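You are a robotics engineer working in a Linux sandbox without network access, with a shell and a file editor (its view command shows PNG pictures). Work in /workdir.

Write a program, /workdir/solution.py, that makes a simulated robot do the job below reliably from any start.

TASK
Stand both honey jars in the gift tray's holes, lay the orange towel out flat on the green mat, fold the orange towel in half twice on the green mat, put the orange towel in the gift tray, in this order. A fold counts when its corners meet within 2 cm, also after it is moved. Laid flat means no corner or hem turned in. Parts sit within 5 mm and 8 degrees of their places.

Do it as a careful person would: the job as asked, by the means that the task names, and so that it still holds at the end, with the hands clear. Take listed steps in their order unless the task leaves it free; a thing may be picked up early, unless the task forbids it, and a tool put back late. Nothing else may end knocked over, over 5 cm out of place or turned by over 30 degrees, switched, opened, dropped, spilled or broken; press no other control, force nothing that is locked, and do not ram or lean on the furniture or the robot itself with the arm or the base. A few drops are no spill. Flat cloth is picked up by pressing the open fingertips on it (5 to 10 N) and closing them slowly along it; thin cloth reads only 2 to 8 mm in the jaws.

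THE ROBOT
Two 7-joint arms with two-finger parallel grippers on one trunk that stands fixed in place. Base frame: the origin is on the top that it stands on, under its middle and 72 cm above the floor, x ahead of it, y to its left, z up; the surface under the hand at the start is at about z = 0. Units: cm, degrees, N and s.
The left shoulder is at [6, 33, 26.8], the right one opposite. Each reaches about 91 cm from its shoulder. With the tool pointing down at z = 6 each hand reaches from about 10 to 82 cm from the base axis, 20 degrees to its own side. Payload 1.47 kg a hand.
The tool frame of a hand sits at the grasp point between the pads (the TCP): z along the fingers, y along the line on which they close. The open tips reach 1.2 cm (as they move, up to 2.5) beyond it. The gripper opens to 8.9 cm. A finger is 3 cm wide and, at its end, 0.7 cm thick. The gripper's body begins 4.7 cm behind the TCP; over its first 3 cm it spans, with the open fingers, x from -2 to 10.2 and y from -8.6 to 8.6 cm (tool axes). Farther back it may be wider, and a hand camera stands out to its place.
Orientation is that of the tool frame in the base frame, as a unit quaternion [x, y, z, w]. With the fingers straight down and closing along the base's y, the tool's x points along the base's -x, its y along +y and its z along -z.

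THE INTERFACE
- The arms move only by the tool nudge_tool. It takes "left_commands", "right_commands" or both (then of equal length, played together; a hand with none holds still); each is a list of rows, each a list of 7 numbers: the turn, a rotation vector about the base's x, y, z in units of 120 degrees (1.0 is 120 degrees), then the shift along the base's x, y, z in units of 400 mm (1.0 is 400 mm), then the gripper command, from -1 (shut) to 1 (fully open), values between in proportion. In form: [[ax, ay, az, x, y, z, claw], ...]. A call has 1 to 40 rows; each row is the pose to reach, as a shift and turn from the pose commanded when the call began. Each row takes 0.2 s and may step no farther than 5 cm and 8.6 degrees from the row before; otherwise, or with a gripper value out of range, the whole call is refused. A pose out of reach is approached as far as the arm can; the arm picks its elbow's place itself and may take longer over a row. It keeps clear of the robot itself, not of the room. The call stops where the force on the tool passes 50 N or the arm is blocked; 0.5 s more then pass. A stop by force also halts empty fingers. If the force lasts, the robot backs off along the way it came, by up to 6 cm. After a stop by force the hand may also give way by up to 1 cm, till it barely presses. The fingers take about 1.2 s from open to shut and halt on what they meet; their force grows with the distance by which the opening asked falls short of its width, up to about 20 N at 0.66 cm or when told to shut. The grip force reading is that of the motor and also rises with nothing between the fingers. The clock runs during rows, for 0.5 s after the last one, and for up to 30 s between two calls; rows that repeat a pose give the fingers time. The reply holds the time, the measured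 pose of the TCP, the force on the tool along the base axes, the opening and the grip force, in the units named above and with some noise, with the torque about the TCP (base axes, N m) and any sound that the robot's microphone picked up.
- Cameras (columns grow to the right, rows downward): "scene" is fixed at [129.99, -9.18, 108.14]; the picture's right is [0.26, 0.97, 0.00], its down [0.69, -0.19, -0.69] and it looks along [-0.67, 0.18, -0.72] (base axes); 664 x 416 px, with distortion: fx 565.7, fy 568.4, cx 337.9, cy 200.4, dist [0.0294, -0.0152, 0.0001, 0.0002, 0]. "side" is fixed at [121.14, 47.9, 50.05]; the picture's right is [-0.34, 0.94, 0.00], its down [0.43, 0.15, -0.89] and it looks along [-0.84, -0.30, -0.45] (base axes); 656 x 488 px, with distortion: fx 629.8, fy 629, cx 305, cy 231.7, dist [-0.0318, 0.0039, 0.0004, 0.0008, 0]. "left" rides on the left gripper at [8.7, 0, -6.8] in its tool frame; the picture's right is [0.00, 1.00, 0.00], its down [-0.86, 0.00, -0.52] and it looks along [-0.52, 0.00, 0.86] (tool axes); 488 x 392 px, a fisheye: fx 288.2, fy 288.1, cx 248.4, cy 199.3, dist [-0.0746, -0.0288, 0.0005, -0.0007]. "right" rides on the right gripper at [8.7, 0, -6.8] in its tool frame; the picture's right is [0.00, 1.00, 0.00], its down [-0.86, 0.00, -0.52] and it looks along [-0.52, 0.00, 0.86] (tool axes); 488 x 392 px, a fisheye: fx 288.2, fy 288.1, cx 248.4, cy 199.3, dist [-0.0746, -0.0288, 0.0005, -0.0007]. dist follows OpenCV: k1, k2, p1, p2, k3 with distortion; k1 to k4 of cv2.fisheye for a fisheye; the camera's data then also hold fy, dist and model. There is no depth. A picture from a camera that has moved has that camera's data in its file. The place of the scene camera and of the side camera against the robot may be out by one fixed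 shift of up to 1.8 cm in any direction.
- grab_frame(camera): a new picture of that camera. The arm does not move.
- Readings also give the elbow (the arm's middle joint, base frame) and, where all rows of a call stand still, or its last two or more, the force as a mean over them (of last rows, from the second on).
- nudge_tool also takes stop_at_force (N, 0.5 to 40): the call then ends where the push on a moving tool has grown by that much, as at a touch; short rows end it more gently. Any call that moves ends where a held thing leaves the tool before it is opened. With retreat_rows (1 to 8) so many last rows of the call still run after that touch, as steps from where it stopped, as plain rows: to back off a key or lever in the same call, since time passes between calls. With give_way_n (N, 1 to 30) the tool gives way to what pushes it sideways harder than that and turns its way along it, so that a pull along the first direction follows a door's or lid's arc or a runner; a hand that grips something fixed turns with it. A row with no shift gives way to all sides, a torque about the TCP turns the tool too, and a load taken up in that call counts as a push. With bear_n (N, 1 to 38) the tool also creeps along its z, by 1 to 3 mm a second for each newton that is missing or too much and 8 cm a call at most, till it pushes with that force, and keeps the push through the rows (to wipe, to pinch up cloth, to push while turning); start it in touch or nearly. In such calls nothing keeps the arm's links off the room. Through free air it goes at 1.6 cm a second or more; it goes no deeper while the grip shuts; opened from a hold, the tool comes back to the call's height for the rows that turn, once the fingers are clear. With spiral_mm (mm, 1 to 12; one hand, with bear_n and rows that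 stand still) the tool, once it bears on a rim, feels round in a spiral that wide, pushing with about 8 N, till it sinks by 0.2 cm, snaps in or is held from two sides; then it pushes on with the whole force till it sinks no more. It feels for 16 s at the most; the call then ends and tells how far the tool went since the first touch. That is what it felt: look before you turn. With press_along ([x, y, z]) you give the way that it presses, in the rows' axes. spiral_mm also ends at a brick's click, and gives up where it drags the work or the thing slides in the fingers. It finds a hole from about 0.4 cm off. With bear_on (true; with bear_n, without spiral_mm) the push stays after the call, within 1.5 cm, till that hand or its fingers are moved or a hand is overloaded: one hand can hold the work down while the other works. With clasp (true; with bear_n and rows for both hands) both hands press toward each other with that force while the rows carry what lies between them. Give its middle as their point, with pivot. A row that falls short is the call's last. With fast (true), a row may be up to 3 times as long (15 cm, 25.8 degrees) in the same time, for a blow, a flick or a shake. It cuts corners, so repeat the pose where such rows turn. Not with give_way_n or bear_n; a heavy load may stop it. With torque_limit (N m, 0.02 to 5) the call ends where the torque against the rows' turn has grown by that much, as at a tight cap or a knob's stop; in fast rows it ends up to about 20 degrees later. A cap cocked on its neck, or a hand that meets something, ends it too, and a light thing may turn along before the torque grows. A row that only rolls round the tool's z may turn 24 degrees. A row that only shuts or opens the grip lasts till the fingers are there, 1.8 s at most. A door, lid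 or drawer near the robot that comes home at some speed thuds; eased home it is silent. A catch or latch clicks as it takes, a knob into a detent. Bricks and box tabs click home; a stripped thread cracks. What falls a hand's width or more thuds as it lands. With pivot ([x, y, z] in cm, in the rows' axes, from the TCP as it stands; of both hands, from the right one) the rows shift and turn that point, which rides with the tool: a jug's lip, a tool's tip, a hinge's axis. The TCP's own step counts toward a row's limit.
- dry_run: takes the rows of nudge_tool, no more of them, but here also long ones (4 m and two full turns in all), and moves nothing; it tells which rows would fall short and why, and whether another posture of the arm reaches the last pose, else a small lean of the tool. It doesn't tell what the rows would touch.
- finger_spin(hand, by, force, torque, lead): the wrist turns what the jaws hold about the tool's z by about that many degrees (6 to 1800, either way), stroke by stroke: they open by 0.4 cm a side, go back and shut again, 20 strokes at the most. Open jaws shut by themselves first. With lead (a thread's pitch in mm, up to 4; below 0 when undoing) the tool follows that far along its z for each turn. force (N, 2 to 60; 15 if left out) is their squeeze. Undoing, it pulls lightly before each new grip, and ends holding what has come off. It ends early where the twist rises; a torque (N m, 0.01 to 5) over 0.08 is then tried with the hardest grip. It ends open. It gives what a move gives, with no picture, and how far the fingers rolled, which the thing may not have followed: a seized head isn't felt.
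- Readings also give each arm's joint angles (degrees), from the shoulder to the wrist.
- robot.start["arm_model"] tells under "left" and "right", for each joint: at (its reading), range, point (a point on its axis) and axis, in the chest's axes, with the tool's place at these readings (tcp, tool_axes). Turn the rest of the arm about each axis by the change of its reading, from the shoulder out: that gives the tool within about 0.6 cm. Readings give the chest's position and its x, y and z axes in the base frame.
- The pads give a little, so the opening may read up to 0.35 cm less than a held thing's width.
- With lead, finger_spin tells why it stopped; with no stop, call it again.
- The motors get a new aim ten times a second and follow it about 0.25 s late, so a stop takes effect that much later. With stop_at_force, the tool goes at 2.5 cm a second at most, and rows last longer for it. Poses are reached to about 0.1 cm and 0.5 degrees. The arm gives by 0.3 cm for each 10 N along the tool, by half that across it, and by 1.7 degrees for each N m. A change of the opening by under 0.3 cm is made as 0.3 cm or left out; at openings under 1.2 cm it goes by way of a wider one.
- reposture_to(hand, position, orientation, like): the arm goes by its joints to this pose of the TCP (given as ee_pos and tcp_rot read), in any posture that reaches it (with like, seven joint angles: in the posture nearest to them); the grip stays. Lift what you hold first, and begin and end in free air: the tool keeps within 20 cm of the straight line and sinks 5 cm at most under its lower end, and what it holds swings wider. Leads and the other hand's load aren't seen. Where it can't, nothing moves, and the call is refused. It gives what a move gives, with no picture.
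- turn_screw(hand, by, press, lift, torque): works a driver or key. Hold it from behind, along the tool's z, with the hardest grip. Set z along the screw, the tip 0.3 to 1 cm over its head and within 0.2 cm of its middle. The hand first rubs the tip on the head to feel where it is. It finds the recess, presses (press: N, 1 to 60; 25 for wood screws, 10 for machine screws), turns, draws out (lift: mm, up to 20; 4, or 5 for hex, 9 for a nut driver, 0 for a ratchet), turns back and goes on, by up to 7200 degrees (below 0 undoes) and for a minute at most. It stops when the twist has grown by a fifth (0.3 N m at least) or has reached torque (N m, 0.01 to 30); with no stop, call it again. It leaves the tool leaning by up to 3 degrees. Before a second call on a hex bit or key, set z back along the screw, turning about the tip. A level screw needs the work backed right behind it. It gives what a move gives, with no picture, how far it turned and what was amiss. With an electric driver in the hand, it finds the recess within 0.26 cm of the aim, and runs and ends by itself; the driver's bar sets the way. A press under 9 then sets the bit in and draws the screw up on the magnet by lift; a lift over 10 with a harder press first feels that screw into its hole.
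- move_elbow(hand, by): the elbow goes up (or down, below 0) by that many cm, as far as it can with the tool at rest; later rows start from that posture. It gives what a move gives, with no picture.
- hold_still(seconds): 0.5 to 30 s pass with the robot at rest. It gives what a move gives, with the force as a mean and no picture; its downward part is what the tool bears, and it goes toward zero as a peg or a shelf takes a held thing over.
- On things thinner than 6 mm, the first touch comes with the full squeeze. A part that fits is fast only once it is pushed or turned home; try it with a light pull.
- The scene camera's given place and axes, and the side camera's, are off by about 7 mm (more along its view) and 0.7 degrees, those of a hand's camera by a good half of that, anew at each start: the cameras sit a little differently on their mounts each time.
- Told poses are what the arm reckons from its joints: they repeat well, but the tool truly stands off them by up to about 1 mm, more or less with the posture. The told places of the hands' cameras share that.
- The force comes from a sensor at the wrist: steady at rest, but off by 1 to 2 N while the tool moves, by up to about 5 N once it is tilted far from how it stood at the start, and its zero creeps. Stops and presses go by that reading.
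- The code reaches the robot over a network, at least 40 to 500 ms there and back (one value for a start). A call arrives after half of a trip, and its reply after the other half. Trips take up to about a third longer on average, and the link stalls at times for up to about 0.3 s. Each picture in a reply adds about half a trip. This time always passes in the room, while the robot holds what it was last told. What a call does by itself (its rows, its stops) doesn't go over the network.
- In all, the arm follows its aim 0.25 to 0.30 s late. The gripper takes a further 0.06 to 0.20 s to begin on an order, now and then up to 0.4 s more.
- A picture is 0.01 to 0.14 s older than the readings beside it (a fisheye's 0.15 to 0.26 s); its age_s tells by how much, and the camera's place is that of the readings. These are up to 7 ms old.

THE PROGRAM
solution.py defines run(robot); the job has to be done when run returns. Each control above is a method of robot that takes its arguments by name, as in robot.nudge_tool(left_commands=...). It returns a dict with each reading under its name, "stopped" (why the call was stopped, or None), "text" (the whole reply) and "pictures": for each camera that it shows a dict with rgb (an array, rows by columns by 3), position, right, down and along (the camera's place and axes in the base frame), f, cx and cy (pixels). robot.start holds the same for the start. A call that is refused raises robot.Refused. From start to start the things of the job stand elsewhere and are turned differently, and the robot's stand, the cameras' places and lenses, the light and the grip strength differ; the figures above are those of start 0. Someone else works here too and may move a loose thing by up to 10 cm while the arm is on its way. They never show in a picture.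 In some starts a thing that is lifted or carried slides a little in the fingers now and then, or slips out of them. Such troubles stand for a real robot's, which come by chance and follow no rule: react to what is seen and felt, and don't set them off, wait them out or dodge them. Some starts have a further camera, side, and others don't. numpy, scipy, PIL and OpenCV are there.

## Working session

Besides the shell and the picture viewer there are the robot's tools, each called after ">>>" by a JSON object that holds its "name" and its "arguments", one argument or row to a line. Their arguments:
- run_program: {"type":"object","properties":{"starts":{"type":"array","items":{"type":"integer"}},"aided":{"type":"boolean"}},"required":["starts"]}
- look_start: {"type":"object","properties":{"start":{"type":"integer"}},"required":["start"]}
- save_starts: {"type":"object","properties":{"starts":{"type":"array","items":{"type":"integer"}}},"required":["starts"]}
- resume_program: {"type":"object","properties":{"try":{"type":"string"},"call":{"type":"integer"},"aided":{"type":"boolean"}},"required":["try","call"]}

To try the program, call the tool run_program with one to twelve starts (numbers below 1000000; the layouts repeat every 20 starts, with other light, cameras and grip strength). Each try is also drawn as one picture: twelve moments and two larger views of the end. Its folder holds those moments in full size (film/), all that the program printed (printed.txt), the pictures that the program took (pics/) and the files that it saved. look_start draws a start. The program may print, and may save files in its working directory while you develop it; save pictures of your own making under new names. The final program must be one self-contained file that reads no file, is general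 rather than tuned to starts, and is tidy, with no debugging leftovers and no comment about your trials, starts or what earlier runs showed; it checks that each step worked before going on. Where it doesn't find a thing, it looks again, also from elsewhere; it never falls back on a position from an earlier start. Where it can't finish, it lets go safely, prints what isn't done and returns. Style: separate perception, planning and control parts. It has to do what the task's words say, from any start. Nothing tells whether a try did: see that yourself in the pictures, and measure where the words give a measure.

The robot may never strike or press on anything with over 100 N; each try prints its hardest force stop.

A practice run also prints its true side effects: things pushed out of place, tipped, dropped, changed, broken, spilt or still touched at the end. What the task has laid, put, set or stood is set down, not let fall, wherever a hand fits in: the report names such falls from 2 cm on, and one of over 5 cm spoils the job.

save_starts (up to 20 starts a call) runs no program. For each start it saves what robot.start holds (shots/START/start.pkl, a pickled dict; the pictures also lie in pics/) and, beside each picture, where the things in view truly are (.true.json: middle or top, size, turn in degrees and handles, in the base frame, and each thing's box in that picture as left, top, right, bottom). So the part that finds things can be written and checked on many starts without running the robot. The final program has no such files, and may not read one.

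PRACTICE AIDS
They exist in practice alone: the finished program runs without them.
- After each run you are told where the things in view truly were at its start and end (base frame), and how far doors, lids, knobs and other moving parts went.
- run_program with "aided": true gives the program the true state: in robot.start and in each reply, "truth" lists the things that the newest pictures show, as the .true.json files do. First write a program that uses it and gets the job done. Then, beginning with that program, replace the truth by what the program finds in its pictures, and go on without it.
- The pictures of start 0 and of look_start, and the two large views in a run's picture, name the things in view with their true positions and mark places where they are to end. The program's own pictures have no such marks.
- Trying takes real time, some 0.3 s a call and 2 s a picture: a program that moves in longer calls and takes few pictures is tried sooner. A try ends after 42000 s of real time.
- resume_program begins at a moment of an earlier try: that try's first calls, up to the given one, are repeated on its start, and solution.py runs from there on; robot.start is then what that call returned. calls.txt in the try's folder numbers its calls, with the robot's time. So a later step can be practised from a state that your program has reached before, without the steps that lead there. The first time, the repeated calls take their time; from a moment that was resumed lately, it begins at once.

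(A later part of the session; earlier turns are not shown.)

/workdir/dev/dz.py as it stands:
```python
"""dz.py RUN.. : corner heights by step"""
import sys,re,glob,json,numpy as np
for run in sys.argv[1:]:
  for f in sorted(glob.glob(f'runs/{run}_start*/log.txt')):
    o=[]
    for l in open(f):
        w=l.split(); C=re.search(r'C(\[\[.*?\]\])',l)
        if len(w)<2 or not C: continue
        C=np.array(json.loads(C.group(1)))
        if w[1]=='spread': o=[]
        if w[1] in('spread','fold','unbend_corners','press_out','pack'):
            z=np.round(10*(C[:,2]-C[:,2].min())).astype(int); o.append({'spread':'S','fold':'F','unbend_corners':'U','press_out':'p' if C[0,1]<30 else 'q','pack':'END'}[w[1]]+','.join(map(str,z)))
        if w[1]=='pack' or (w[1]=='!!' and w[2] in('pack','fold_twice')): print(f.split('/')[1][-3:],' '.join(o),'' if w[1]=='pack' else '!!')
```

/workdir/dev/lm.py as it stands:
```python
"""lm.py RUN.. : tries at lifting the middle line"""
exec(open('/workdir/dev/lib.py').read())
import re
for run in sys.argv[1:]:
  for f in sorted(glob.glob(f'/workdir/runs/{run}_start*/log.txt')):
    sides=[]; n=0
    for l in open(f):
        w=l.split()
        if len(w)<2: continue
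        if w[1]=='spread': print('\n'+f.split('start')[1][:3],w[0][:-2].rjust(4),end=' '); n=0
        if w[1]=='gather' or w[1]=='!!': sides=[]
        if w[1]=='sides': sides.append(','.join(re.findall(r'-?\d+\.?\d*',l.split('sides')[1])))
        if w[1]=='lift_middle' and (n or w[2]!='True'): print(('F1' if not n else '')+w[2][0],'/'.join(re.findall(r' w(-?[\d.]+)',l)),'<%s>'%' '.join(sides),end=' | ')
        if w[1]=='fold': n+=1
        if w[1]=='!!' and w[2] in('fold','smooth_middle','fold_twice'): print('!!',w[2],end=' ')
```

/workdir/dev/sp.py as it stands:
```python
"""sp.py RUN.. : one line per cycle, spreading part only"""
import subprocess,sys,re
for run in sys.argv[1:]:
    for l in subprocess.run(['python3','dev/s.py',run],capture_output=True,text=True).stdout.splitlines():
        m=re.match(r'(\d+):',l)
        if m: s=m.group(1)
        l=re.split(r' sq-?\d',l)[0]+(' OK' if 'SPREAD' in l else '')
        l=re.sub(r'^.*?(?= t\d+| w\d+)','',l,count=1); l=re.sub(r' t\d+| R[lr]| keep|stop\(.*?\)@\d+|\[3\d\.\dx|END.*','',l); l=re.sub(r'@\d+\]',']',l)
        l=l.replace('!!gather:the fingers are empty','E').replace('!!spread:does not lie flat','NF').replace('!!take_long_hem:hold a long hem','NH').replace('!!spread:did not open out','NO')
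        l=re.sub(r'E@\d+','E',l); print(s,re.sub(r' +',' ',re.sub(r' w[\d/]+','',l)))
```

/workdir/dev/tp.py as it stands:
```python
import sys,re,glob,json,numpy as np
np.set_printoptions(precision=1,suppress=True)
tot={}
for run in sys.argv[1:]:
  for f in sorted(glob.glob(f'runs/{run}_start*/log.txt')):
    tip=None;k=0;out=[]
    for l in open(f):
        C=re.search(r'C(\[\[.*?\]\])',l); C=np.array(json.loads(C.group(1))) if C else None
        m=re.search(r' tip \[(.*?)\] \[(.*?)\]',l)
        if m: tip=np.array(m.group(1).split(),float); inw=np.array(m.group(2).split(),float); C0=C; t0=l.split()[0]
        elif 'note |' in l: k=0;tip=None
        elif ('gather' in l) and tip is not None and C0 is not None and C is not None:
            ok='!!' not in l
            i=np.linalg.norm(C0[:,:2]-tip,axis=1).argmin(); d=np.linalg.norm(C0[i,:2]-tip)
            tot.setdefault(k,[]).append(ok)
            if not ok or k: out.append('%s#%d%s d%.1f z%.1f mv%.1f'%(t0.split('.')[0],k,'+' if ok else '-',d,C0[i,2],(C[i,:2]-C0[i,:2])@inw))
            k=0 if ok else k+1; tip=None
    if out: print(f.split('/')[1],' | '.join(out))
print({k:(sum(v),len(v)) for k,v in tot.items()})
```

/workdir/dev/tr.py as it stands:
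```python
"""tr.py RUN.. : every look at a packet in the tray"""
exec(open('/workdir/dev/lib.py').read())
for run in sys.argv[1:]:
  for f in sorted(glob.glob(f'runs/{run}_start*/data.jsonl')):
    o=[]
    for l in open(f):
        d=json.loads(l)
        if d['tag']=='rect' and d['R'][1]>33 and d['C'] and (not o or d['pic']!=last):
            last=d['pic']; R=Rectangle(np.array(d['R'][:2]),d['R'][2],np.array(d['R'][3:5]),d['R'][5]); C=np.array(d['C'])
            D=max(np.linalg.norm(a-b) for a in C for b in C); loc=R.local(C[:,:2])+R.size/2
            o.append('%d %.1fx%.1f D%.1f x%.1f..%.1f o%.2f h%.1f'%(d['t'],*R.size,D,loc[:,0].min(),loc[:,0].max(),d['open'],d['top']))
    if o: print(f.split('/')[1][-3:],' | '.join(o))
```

>>> {"name": "run_program", "arguments": {
  "starts": [203,204,206,208,210,212,215,218,227,229,236,237],
  "aided": true
}}

```text
start 203: the program ran to its end; ended at 656 s after 224 calls; force stops 0; side effects: none; picture: runs/141_start203/film.png
truly, at the start (base frame, cm): little honey jar middle [41.7, 14.4, 3.8], turned 93.0 degrees; little honey jar middle [40.9, 25.3, 3.8], turned 125.0 degrees; orange towel middle [49.5, -27.0, 2.1], its own corners [[38.7, -36.2, 0.6], [40.2, -27.8, 0.1], [61.4, -21.7, 0.7], [45.2, -31.2, 5.6]], 20% lying open; green mat top [40.0, 5.5, 0.0], turned 90.0 degrees; gift tray top [47.5, 43.0, 0.5], turned 90.0 degrees; gift tray middle [44.0, 43.0, 1.8], turned 90.0 degrees
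truly, at the end (base frame, cm): little honey jar middle [30.1, 49.8, 4.3], turned 171.0 degrees; little honey jar middle [29.9, 35.9, 4.3], turned 144.0 degrees; orange towel middle [47.9, 43.4, 1.0], its own corners [[38.4, 35.3, 0.6], [37.9, 35.8, 1.6], [38.2, 35.0, 1.4], [38.2, 35.1, 0.8]], 26% lying open; green mat top [40.0, 5.5, 0.0], turned 90.0 degrees; gift tray top [47.5, 43.0, 0.5], turned 90.0 degrees; gift tray middle [44.0, 43.0, 1.8], turned 90.0 degrees

start 204: the program ran to its end; ended at 1906 s after 695 calls; force stops 0; side effects: none; picture: runs/141_start204/film.png
truly, at the start (base frame, cm): little honey jar middle [43.5, 16.2, 3.8], turned 70.0 degrees; little honey jar middle [38.8, 24.8, 3.8], turned 79.0 degrees; orange towel middle [49.5, -27.0, 2.1], its own corners [[38.7, -36.2, 0.6], [40.2, -27.8, 0.1], [61.4, -21.7, 0.7], [45.2, -31.2, 5.6]], 20% lying open; green mat top [40.0, 5.5, 0.0], turned 90.0 degrees; gift tray top [47.5, 43.0, 0.5], turned 90.0 degrees; gift tray middle [44.0, 43.0, 1.8], turned 90.0 degrees
truly, at the end (base frame, cm): little honey jar middle [29.9, 36.0, 4.3], turned 102.0 degrees; little honey jar middle [29.8, 50.0, 4.3], turned 128.0 degrees; orange towel middle [47.1, 43.0, 0.9], its own corners [[38.1, 34.0, 1.9], [38.7, 33.7, 0.6], [38.5, 33.4, 1.4], [38.9, 33.7, 2.2]], 26% lying open; green mat top [40.0, 5.5, 0.0], turned 90.0 degrees; gift tray top [47.5, 43.0, 0.5], turned 90.0 degrees; gift tray middle [44.0, 43.0, 1.8], turned 90.0 degrees

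start 206: the program ran to its end; ended at 1370 s after 448 calls; force stops 0; side effects: none; picture: runs/141_start206/film.png
truly, at the start (base frame, cm): little honey jar middle [44.8, 14.8, 3.8], turned 98.0 degrees; little honey jar middle [43.4, 23.6, 3.8], turned 61.0 degrees; orange towel middle [49.5, -27.0, 2.1], its own corners [[38.7, -36.2, 0.6], [40.2, -27.8, 0.1], [61.4, -21.7, 0.7], [45.2, -31.2, 5.6]], 20% lying open; green mat top [40.0, 5.5, 0.0], turned 90.0 degrees; gift tray top [47.5, 43.0, 0.5], turned 90.0 degrees; gift tray middle [44.0, 43.0, 1.8], turned 90.0 degrees
truly, at the end (base frame, cm): little honey jar middle [29.9, 50.0, 4.3], turned 173.0 degrees; little honey jar middle [29.8, 36.0, 4.3], turned 82.0 degrees; orange towel middle [35.1, -3.5, 1.0], its own corners [[40.1, 7.4, 0.1], [51.7, -4.7, 0.1], [24.4, -7.3, 1.7], [32.7, -3.5, 2.8]], 29% lying open; green mat top [40.0, 5.5, 0.0], turned 90.0 degrees; gift tray top [47.5, 43.0, 0.5], turned 90.0 degrees; gift tray middle [44.0, 43.0, 1.8], turned 90.0 degrees
Not done, because dev limit: lay the towel flat, fold it twice and put it in the tray

start 208: the program ran to its end; ended at 1058 s after 385 calls; force stops 0; side effects: none; picture: runs/141_start208/film.png
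truly, at the start (base frame, cm): little honey jar middle [33.8, 18.6, 3.8], turned 128.0 degrees; little honey jar middle [35.5, 29.6, 3.8], turned 92.0 degrees; orange towel middle [44.5, -22.0, 2.1], its own corners [[33.7, -31.2, 0.6], [35.2, -22.8, 0.1], [56.4, -16.7, 0.7], [40.2, -26.2, 5.6]], 20% lying open; green mat top [35.0, 10.5, 0.0], turned 90.0 degrees; gift tray top [42.5, 48.0, 0.5], turned 90.0 degrees; gift tray middle [39.0, 48.0, 1.8], turned 90.0 degrees
truly, at the end (base frame, cm): little honey jar middle [24.9, 40.8, 4.3], turned 176.0 degrees; little honey jar middle [25.0, 54.9, 4.3], turned -168.0 degrees; orange towel middle [42.5, 46.8, 1.4], its own corners [[33.9, 38.7, 1.6], [33.9, 38.8, 0.6], [33.6, 38.3, 1.2], [34.0, 38.5, 1.3]], 23% lying open; green mat top [35.0, 10.5, 0.0], turned 90.0 degrees; gift tray top [42.5, 48.0, 0.5], turned 90.0 degrees; gift tray middle [39.0, 48.0, 1.8], turned 90.0 degrees

start 210: the program ran to its end; ended at 1545 s after 551 calls; force stops 0; side effects: none; picture: runs/141_start210/film.png
truly, at the start (base frame, cm): little honey jar middle [35.6, 19.3, 3.8], turned 72.0 degrees; little honey jar middle [34.8, 32.1, 3.8], turned 77.0 degrees; orange towel middle [44.5, -22.0, 2.1], its own corners [[33.7, -31.2, 0.6], [35.3, -22.8, 0.1], [56.4, -16.7, 0.7], [40.3, -26.1, 5.6]], 20% lying open; green mat top [35.0, 10.5, 0.0], turned 90.0 degrees; gift tray top [42.4, 48.0, 0.5], turned 90.0 degrees; gift tray middle [39.0, 48.0, 1.8], turned 90.0 degrees
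truly, at the end (base frame, cm): little honey jar middle [24.8, 41.0, 4.3], turned 120.0 degrees; little honey jar middle [24.7, 54.8, 4.3], turned 92.0 degrees; orange towel middle [48.6, 3.0, 0.9], its own corners [[62.1, 10.2, -0.6], [61.4, 7.7, 0.3], [54.1, -11.1, 0.5], [53.6, -9.8, 0.1]], 32% lying open; green mat top [35.0, 10.5, 0.0], turned 90.0 degrees; gift tray top [42.5, 48.0, 0.5], turned 90.0 degrees; gift tray middle [39.0, 48.0, 1.8], turned 90.0 degrees
Not done, because dev limit: lay the towel flat, fold it twice and put it in the tray

start 212: the program ran to its end; ended at 1389 s after 519 calls; force stops 0; side effects: none; picture: runs/141_start212/film.png
truly, at the start (base frame, cm): little honey jar middle [43.3, 15.0, 3.8], turned 74.0 degrees; little honey jar middle [38.2, 25.1, 3.8], turned 78.0 degrees; orange towel middle [49.5, -27.0, 2.1], its own corners [[38.7, -36.2, 0.6], [40.2, -27.8, 0.1], [61.4, -21.7, 0.7], [45.2, -31.2, 5.6]], 20% lying open; green mat top [40.0, 5.5, 0.0], turned 90.0 degrees; gift tray top [47.5, 43.0, 0.5], turned 90.0 degrees; gift tray middle [44.0, 43.0, 1.8], turned 90.0 degrees
truly, at the end (base frame, cm): little honey jar middle [29.7, 35.9, 4.3], turned 106.0 degrees; little honey jar middle [29.9, 49.9, 4.3], turned 131.0 degrees; orange towel middle [45.5, -0.2, 0.5], its own corners [[55.6, -13.2, 0.2], [56.0, 12.5, 0.1], [56.0, 12.4, 1.8], [56.2, -12.4, 0.4]], 40% lying open; green mat top [40.0, 5.5, 0.0], turned 90.0 degrees; gift tray top [47.5, 43.0, 0.5], turned 90.0 degrees; gift tray middle [44.0, 43.0, 1.8], turned 90.0 degrees
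Not done, because dev limit: lay the towel flat, fold it twice and put it in the tray

start 215: the program ran to its end; ended at 1038 s after 365 calls; force stops 0; side effects: none; picture: runs/141_start215/film.png
truly, at the start (base frame, cm): little honey jar middle [41.4, 16.6, 3.8], turned 103.0 degrees; little honey jar middle [39.2, 25.0, 3.8], turned 66.0 degrees; orange towel middle [49.5, -27.0, 2.1], its own corners [[38.7, -36.2, 0.6], [40.2, -27.8, 0.1], [61.4, -21.7, 0.7], [45.2, -31.2, 5.6]], 20% lying open; green mat top [40.0, 5.5, 0.0], turned 90.0 degrees; gift tray top [47.5, 43.0, 0.5], turned 90.0 degrees; gift tray middle [44.0, 43.0, 1.8], turned 90.0 degrees
truly, at the end (base frame, cm): little honey jar middle [29.8, 36.1, 4.3], turned 136.0 degrees; little honey jar middle [29.8, 50.1, 4.3], turned 145.0 degrees; orange towel middle [47.4, 42.8, 0.9], its own corners [[38.8, 33.0, 0.8], [39.0, 32.9, 1.3], [38.4, 33.7, 1.5], [38.8, 33.2, 0.6]], 26% lying open; green mat top [40.0, 5.5, 0.0], turned 90.0 degrees; gift tray top [47.5, 43.0, 0.5], turned 90.0 degrees; gift tray middle [44.0, 43.0, 1.8], turned 90.0 degrees

start 218: the program ran to its end; ended at 776 s after 274 calls; force stops 0; side effects: none; picture: runs/141_start218/film.png
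truly, at the start (base frame, cm): little honey jar middle [32.9, 20.7, 3.8], turned 115.0 degrees; little honey jar middle [33.3, 29.1, 3.8], turned 80.0 degrees; orange towel middle [44.5, -22.0, 2.1], its own corners [[33.7, -31.2, 0.6], [35.2, -22.8, 0.1], [56.4, -16.7, 0.7], [40.2, -26.2, 5.6]], 20% lying open; green mat top [35.0, 10.5, 0.0], turned 90.0 degrees; gift tray top [42.5, 48.0, 0.5], turned 90.0 degrees; gift tray middle [39.0, 48.0, 1.8], turned 90.0 degrees
truly, at the end (base frame, cm): little honey jar middle [24.8, 54.9, 4.3], turned -172.0 degrees; little honey jar middle [24.7, 40.9, 4.3], turned 50.0 degrees; orange towel middle [43.0, 48.5, 0.9], its own corners [[33.4, 40.4, 0.6], [33.3, 40.8, 1.1], [33.6, 40.3, 1.0], [33.4, 40.3, 0.8]], 26% lying open; green mat top [35.0, 10.5, 0.0], turned 90.0 degrees; gift tray top [42.5, 48.0, 0.5], turned 90.0 degrees; gift tray middle [39.0, 48.0, 1.8], turned 90.0 degrees

start 227: the program ran to its end; ended at 1539 s after 502 calls; force stops 0; side effects: none; picture: runs/141_start227/film.png
truly, at the start (base frame, cm): little honey jar middle [20.7, 20.6, 3.8], turned 114.0 degrees; little honey jar middle [23.7, 31.7, 3.8], turned 69.0 degrees; orange towel middle [29.5, -17.0, 2.1], its own corners [[18.7, -26.2, 0.6], [20.3, -17.8, 0.1], [41.4, -11.7, 0.7], [25.3, -21.1, 5.6]], 20% lying open; green mat top [20.0, 15.5, 0.0], turned 90.0 degrees; gift tray top [27.4, 53.0, 0.5], turned 90.0 degrees; gift tray middle [24.0, 53.0, 1.8], turned 90.0 degrees
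truly, at the end (base frame, cm): little honey jar middle [7.8, 60.7, 4.3], turned -66.0 degrees; little honey jar middle [9.4, 46.8, 4.3], turned 139.0 degrees; orange towel middle [37.7, 26.0, -2.5], its own corners [[37.6, 46.4, 0.8], [15.3, 27.2, 1.2], [45.8, 1.9, -3.9], [44.0, 25.8, -19.7]], 62% lying open; green mat top [20.0, 15.5, 0.0], turned 90.0 degrees; gift tray top [26.0, 56.0, 0.5], turned 98.0 degrees; gift tray middle [22.6, 55.6, 1.8], turned 98.0 degrees
Not done, because dev limit: lay the towel flat, fold it twice and put it in the tray

start 229: the program ran to its end; ended at 855 s after 320 calls; force stops 0; side effects: none; picture: runs/141_start229/film.png
truly, at the start (base frame, cm): little honey jar middle [31.9, 21.9, 3.8], turned 71.0 degrees; little honey jar middle [35.3, 31.6, 3.8], turned 54.0 degrees; orange towel middle [39.5, -17.0, 2.1], its own corners [[28.7, -26.2, 0.6], [30.3, -17.8, 0.1], [51.4, -11.7, 0.7], [35.2, -21.2, 5.6]], 20% lying open; green mat top [30.0, 15.5, 0.0], turned 90.0 degrees; gift tray top [37.5, 53.0, 0.5], turned 90.0 degrees; gift tray middle [34.0, 53.0, 1.8], turned 90.0 degrees
truly, at the end (base frame, cm): little honey jar middle [19.8, 60.1, 4.3], turned 157.0 degrees; little honey jar middle [19.8, 46.0, 4.3], turned 70.0 degrees; orange towel middle [38.3, 53.5, 1.0], its own corners [[29.2, 44.3, 0.8], [29.3, 44.5, 0.6], [28.9, 44.9, 0.6], [29.0, 45.1, 1.8]], 26% lying open; green mat top [30.0, 15.5, 0.0], turned 90.0 degrees; gift tray top [37.5, 53.0, 0.5], turned 90.0 degrees; gift tray middle [34.0, 53.0, 1.8], turned 90.0 degrees

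start 236: the program ran to its end; ended at 1178 s after 387 calls; force stops 0; side effects: none; picture: runs/141_start236/film.png
truly, at the start (base frame, cm): little honey jar middle [20.8, 20.2, 3.8], turned 124.0 degrees; little honey jar middle [23.8, 37.1, 3.8], turned 96.0 degrees; orange towel middle [29.5, -17.0, 2.1], its own corners [[18.7, -26.2, 0.6], [20.3, -17.8, 0.1], [41.4, -11.7, 0.7], [25.3, -21.1, 5.6]], 20% lying open; green mat top [20.0, 15.5, 0.0], turned 90.0 degrees; gift tray top [27.4, 53.0, 0.5], turned 90.0 degrees; gift tray middle [24.0, 53.0, 1.8], turned 90.0 degrees
truly, at the end (base frame, cm): little honey jar middle [9.8, 59.8, 4.3], turned -113.0 degrees; little honey jar middle [9.7, 45.9, 4.3], turned 158.0 degrees; orange towel middle [26.6, 53.4, 1.0], its own corners [[17.1, 45.0, 1.2], [17.5, 44.9, 0.6], [17.6, 44.3, 0.6], [17.9, 44.5, 1.2]], 26% lying open; green mat top [20.0, 15.5, 0.0], turned 90.0 degrees; gift tray top [27.5, 53.0, 0.5], turned 90.0 degrees; gift tray middle [24.0, 53.0, 1.8], turned 90.0 degrees

start 237: the program ran to its end; ended at 1484 s after 468 calls; force stops 0; side effects: none; picture: runs/141_start237/film.png
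truly, at the start (base frame, cm): little honey jar middle [18.4, 22.1, 3.8], turned 60.0 degrees; little honey jar middle [24.8, 31.5, 3.8], turned 77.0 degrees; orange towel middle [29.5, -17.0, 2.1], its own corners [[18.7, -26.2, 0.6], [20.3, -17.8, 0.1], [41.4, -11.7, 0.7], [25.2, -21.2, 5.6]], 20% lying open; green mat top [20.0, 15.5, 0.0], turned 90.0 degrees; gift tray top [27.5, 53.0, 0.5], turned 90.0 degrees; gift tray middle [24.0, 53.0, 1.8], turned 90.0 degrees
truly, at the end (base frame, cm): little honey jar middle [9.9, 59.9, 4.3], turned -177.0 degrees; little honey jar middle [9.7, 46.0, 4.3], turned 155.0 degrees; orange towel middle [27.9, 13.0, 0.2], its own corners [[44.9, 33.7, 0.6], [15.4, 33.3, 0.1], [11.1, -7.2, 0.1], [40.4, -7.7, 0.1]], 99% lying open; green mat top [20.0, 15.5, 0.0], turned 90.0 degrees; gift tray top [27.5, 53.0, 0.5], turned 90.0 degrees; gift tray middle [24.0, 53.0, 1.8], turned 90.0 degrees
Not done, because dev limit: lay the towel flat, fold it twice and put it in the tray
```

```bash
cd /workdir; python3 dev/sp.py 141 | cut -c1-190; python3 dev/lm.py 141; echo; python3 dev/tr.py 141; python3 dev/dz.py 141; python3 dev/tp.py 139 141 | tail -1; grep -h "stop:" runs/141_*/log.txt | cut -c1-170
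```

```text
203  tr S47 S40 42.6 f0.6 o0.90] 43.1 f0.6 o0.99] iron iron 43.2 f0.4 o1.00] 43.6 f0.3 o1.00] OK
204  tr !!take_long_hem:thing left the tool@161 
204  tr S47 S37 42.6 f0.9 o0.87] 43.2 f1.0 o1.00] iron 43.3 f0.5 o1.00] 43.5 f0.3 o1.00] OK
204  tr tr S47 S38 43.2 f0.5 o0.86] 43.4 f0.8 o0.99] iron 43.4 f0.5 o0.98] OK
204  tr S40 E E S34 39.4 f2.0 o0.63] 42.6 f0.6 o0.97] iron 43.1 f0.7 o0.97] 43.2 f0.5 o0.98] OK
206  tr S45 S29 NH@287 
206  S47 E E S37 42.8 f1.3 o0.90] 43.1 f1.4 o0.98] iron iron iron 43.4 f1.5 o0.98] iron 43.3 f1.5 o0.98] iron 43.4 f1.5 o0.98] NF@589 
206  S38 tr !!stretch:the fingers are empty@769 
206  tr S39 tr S47 S36 35.1 f2.0 o0.65] NO@1031 
206  tr tr S38 tr S44 S34 [19.4x30.4 f1.8 o0.48] NO@1338 
208  tr S47 S40 42.6 f0.6 o0.90] 43.1 f0.6 o0.98] iron 43.2 f0.6 o0.99] 43.4 f0.4 o1.00] OK
208  S47 S36 [23.6x40.8 f1.5 o0.71] 42.9 f0.7 o0.98] iron 43.4 f0.6 o0.98] OK
210  tr S47 S37 42.7 f1.4 o0.89] 43.3 f1.9 o0.98] iron iron iron 43.4 f1.0 o0.98] unb 43.5 f0.9 o0.99] unb 43.5 f1.0 o1.00] NF@453 
210  S47 S40 43.1 f1.0 o0.85] 43.3 f1.1 o0.99] iron iron 43.4 f0.4 o0.99] 43.4 f0.3 o0.99] OK
210  tr tr tr S47 S38 42.9 f0.8 o0.85] 43.1 f0.8 o0.98] iron iron 43.5 f0.3 o0.99] 43.4 f0.3 o0.98] OK
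212  tr S47 S37 42.6 f1.4 o0.86] 43.2 f0.8 o0.99] iron iron 43.4 f0.4 o0.99] 43.6 f0.4 o0.99] OK
212  tr tr tr tr !!take_long_hem:not get opposite corners@779 
212  S46 S35 42.0 f1.3 o0.74] [28.8x43.0 f1.0 o0.89] iron [28.7x43.1 f0.7 o0.89] NF@926 
212  S47 S40 43.0 f0.9 o0.85] 43.4 f0.9 o0.99] iron iron iron 43.6 f0.4 o1.00] 43.6 f0.4 o0.99] OK
215  tr E !!take_long_hem:the fingers are empty@241 
215  E S47 S36 42.7 f2.3 o0.88] 43.1 f1.1 o0.99] iron 43.3 f0.9 o1.00] unb 43.3 f0.9 o1.00] unb 43.3 f0.9 o1.00] NF@467 
215  S47 S39 43.1 f0.6 o0.87] 43.1 f0.8 o0.98] iron iron iron 43.4 f0.3 o0.99] 43.5 f0.3 o0.99] OK
218  tr S47 S40 42.6 f1.7 o0.81] 43.3 f0.7 o0.98] iron iron 43.1 f0.7 o0.98] 43.6 f0.5 o1.00] OK
227  tr S44 S35 43.0 f1.1 o0.79] 42.8 f1.0 o0.97] iron iron 42.7 f1.0 o0.97] 43.1 f0.6 o0.99] 43.4 f0.5 o0.99] OK
227  tr tr S47 S38 [22.9x43.0 f2.6 o0.88] 43.2 f2.7 o0.97] NF@1068 
227  S42 S38 [14.9x43.0 f7.4 o0.47] [20.9x36.9 f10.4 o0.49] NF@1247 
227  tr S42 S38 43.0 f1.1 o0.63] 43.1 f1.3 o0.78] iron iron 18.4 f9.9 o0.62] NF@1533 
229  tr S39 tr S39 S36 [23.5x40.0 f2.7 o0.63] 39.9 f2.1 o0.90] NF@369 
229  S45 S35 [21.6x42.3 f1.3 o0.89] 43.1 f1.1 o0.98] iron 43.2 f0.6 o0.98] 43.2 f0.6 o0.97] OK
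236  E E E 
236  S45 S42 NH@383 
236  tr tr S47 S37 [22.6x43.0 f1.6 o0.89] 43.3 f4.6 o0.95] NF@622 
236  S46 S36 [22.5x43.0 f0.3 o0.86] 43.2 f0.8 o0.98] iron 43.2 f0.8 o0.99] OK
237  tr S45 S35 43.0 f0.3 o0.65] 36.5 f2.5 o0.82] NF@349 
237  tr S45 !!take_long_hem:the fingers are empty@545 
237  tr S41 !!take_long_hem:the fingers are empty@676 
237  tr S42 E S34 [21.2x43.0 f1.2 o0.80] 43.1 f1.3 o0.97] iron iron 43.1 f1.3 o0.98] unb 43.3 f1.3 o0.99] unb 43.4 f1.3 o0.99] NF@985 
237  S47 S39 43.0 f0.6 o0.83] 42.9 f2.6 o0.96] iron 43.0 f2.4 o0.97] NF@1193 
237  S47 S35 [21.8x43.0 f1.3 o0.84] 43.3 f1.2 o0.97] iron iron 43.2 f1.2 o0.98] unb 43.5 f1.3 o0.99] unb 43.4 f1.3 o0.99] NF@1477 

203  375 T 0.40/0.53 <13.,12.8 12.9,12.9> | 
204  413 F 0.36/0.36 <12.6,12.3 13.7,11.9> | F 0.61/1.20 <14.1,12.7 13.8,14.5> | F 0.61/1.05 <13.8,12.2 12.4,13.3> | !! fold 
204  906 T 0.40/0.44 <12.8,12.9 12.4,12.4> | 
204 1569 T 0.36/0.44 <12.9,12.9 12.5,13.> | 
208  334 F 0.60/0.28 <13.1,12.5 13.3,13.> | F 0.40/1.24 <14.1,12.6 13.,13.7> | F 0.64/1.08 <14.7,12.8 14.4,14.3> | !! fold 
208  748 T 0.52/0.48 <13.4,12.4 12.5,13.> | 
210  676 F 0.43/0.24 <11.3,11.3 13.2,13.7> | F 0.41/0.41 <12.6,12.7 12.1,13.7> | T 0.55/0.41 <12.9,12.5 12.2,13.4> | !! fold_twice 
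210 1417 T 0.41/0.36 <12.8,12.5 12.8,13.2> | !! fold 
212  338 F 0.43/0.49 <14.,12.1 12.7,12.9> | F 0.40/0.49 <13.8,12.2 12.1,13.1> | F 0.40/1.25 <13.1,12.3 14.2,13.8> | !! fold 
212 1153 F 0.49/0.59 <12.1,12.5 12.7,13.7> | F 0.40/0.53 <13.6,12.3 11.9,13.6> | F 0.53/1.12 <12.3,12.6 12.3,14.> | !! fold 
215  713 T 0.41/0.44 <12.7,13. 12.7,12.7> | 
218  453 T 0.35/0.51 <12.9,12.3 12.8,12.1> | 
227  506 F 0.23/0.44 <13.2,12.5 14.,12.7> | F 0.44/1.20 <13.3,12.7 14.2,13.2> | F 0.44/1.23 <13.7,12.6 14.2,12.9> | !! fold 
229  576 T 0.40/0.44 <12.6,12.7 13.1,12.4> | 
236  824 T 0.40/0.60 <12.8,12.5 12.9,13.5> | 
203 642 20.7x16.1 D1.2 x-0.5..-0.1 o0.26 h3.4
204 1200 21.1x15.6 D1.7 x-0.5..-0.3 o0.26 h2.5 | 1225 21.3x15.7 D2.1 x-0.3..0.1 o0.26 h2.7 | 1248 21.2x15.7 D1.9 x-0.5..0.6 o0.26 h2.4 | 1867 21.2x15.9 D1.6 x-0.2..0.9 o0.26 h2.2 | 1898 21.2x15.8 D1.6 x-0.2..0.6 o0.26 h2.2
208 1028 20.1x15.7 D0.9 x-0.3..0.1 o0.23 h3.9 | 1050 20.3x15.8 D1.0 x-0.4..0.1 o0.23 h4.0
215 1003 21.2x15.8 D1.3 x-0.2..0.3 o0.26 h2.2 | 1029 21.2x15.8 D1.1 x-0.2..0.2 o0.26 h2.2
218 768 20.8x15.9 D0.6 x-0.3..-0.0 o0.26 h2.7
229 847 20.8x15.9 D1.4 x-0.3..-0.0 o0.26 h3.1
236 1165 20.9x16.0 D1.0 x-0.4..0.3 o0.26 h2.7
203 S0,3,5,0 F3,6,0,2 U4,5,0,3 F0,8,9,2 p0,9,8,2 END0,10,8,2 
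204 S3,0,0,13 F4,3,1,0 U3,2,0,0 F5,0,1,2 p8,0,1,2 p7,0,1,2 p8,0,1,2 q20,0,10,21 q11,0,2,18 !!
204 S9,0,2,0 F11,3,0,10 U9,4,0,9 F11,0,8,15 p16,0,8,16 p12,0,8,16 p13,0,8,16 q13,0,8,16 END13,0,8,16 
208 S0,1,18,4 F8,6,0,2 U4,7,0,2 F14,0,5,7 p12,0,5,8 q10,0,6,7 END10,0,6,7 
210 S0,10,4,11 F4,0,10,12 U3,0,8,7 F0,0,15,0 p0,0,13,1 p0,1,6,1 p0,0,6,0 !!
215 S0,0,1,15 F1,0,5,17 U0,0,6,12 F2,12,6,0 p2,7,6,0 p2,7,7,0 q2,7,9,0 END2,7,9,0 
218 S0,0,0,0 F2,1,0,1 U2,1,0,1 F0,7,9,3 p0,6,8,3 p0,3,3,2 END0,5,4,2 
229 S2,0,9,16 F0,12,16,19 U0,10,13,4 F2,0,0,9 p1,0,0,10 p1,0,0,10 END2,0,0,12 
236 S2,8,0,0 F2,9,4,0 U2,4,2,0 F7,0,0,7 p11,0,0,8 p5,0,0,5 END6,0,0,6 
{0: (216, 230), 1: (6, 14), 2: (6, 8)}
 161.7       stop: stopped in row 16 (left hand): the held thing left the tool; the commanded pose is now the measured one l[36.0,-2.5,47.3] w0.08 r[31.0,-51.1,28.0] w8.8
 342.9       stop: stopped in row 24 (left hand): the arm was blocked; the commanded pose is now the measured one l[28.7,25.4,3.7] w0.00 r[26.1,-6.4,2.6] w0.00 goal [ 26.
 203.7        stop: stopped in row 4 (right hand): the held thing left the tool; the commanded pose is now the measured one l[36.0,36.9,29.0] w0.24 r[25.6,15.4,4.0] w0.03
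  67.8       stop: stopped in row 5 (left hand): the held thing left the tool; the commanded pose is now the measured one l[31.7,32.7,11.9] w2.83 r[31.0,-51.2,28.1] w8.88
 380.3       stop: stopped in row 29 (left hand): the arm was blocked; the commanded pose is now the measured one l[29.7,21.5,4.5] w0.00 r[26.1,-6.6,2.5] w0.00 goal [ 26.
 364.7       stop: fell short l[21.7,30.4,8.7] w0.00 r[21.2,-1.5,8.6] w0.00 goal [ 23.1  29.8   9.2 179.4 -16.4   3.    0. ] [ 21.2  -1.4   8.7 180.1   0.1   0.2   0. ] [
```

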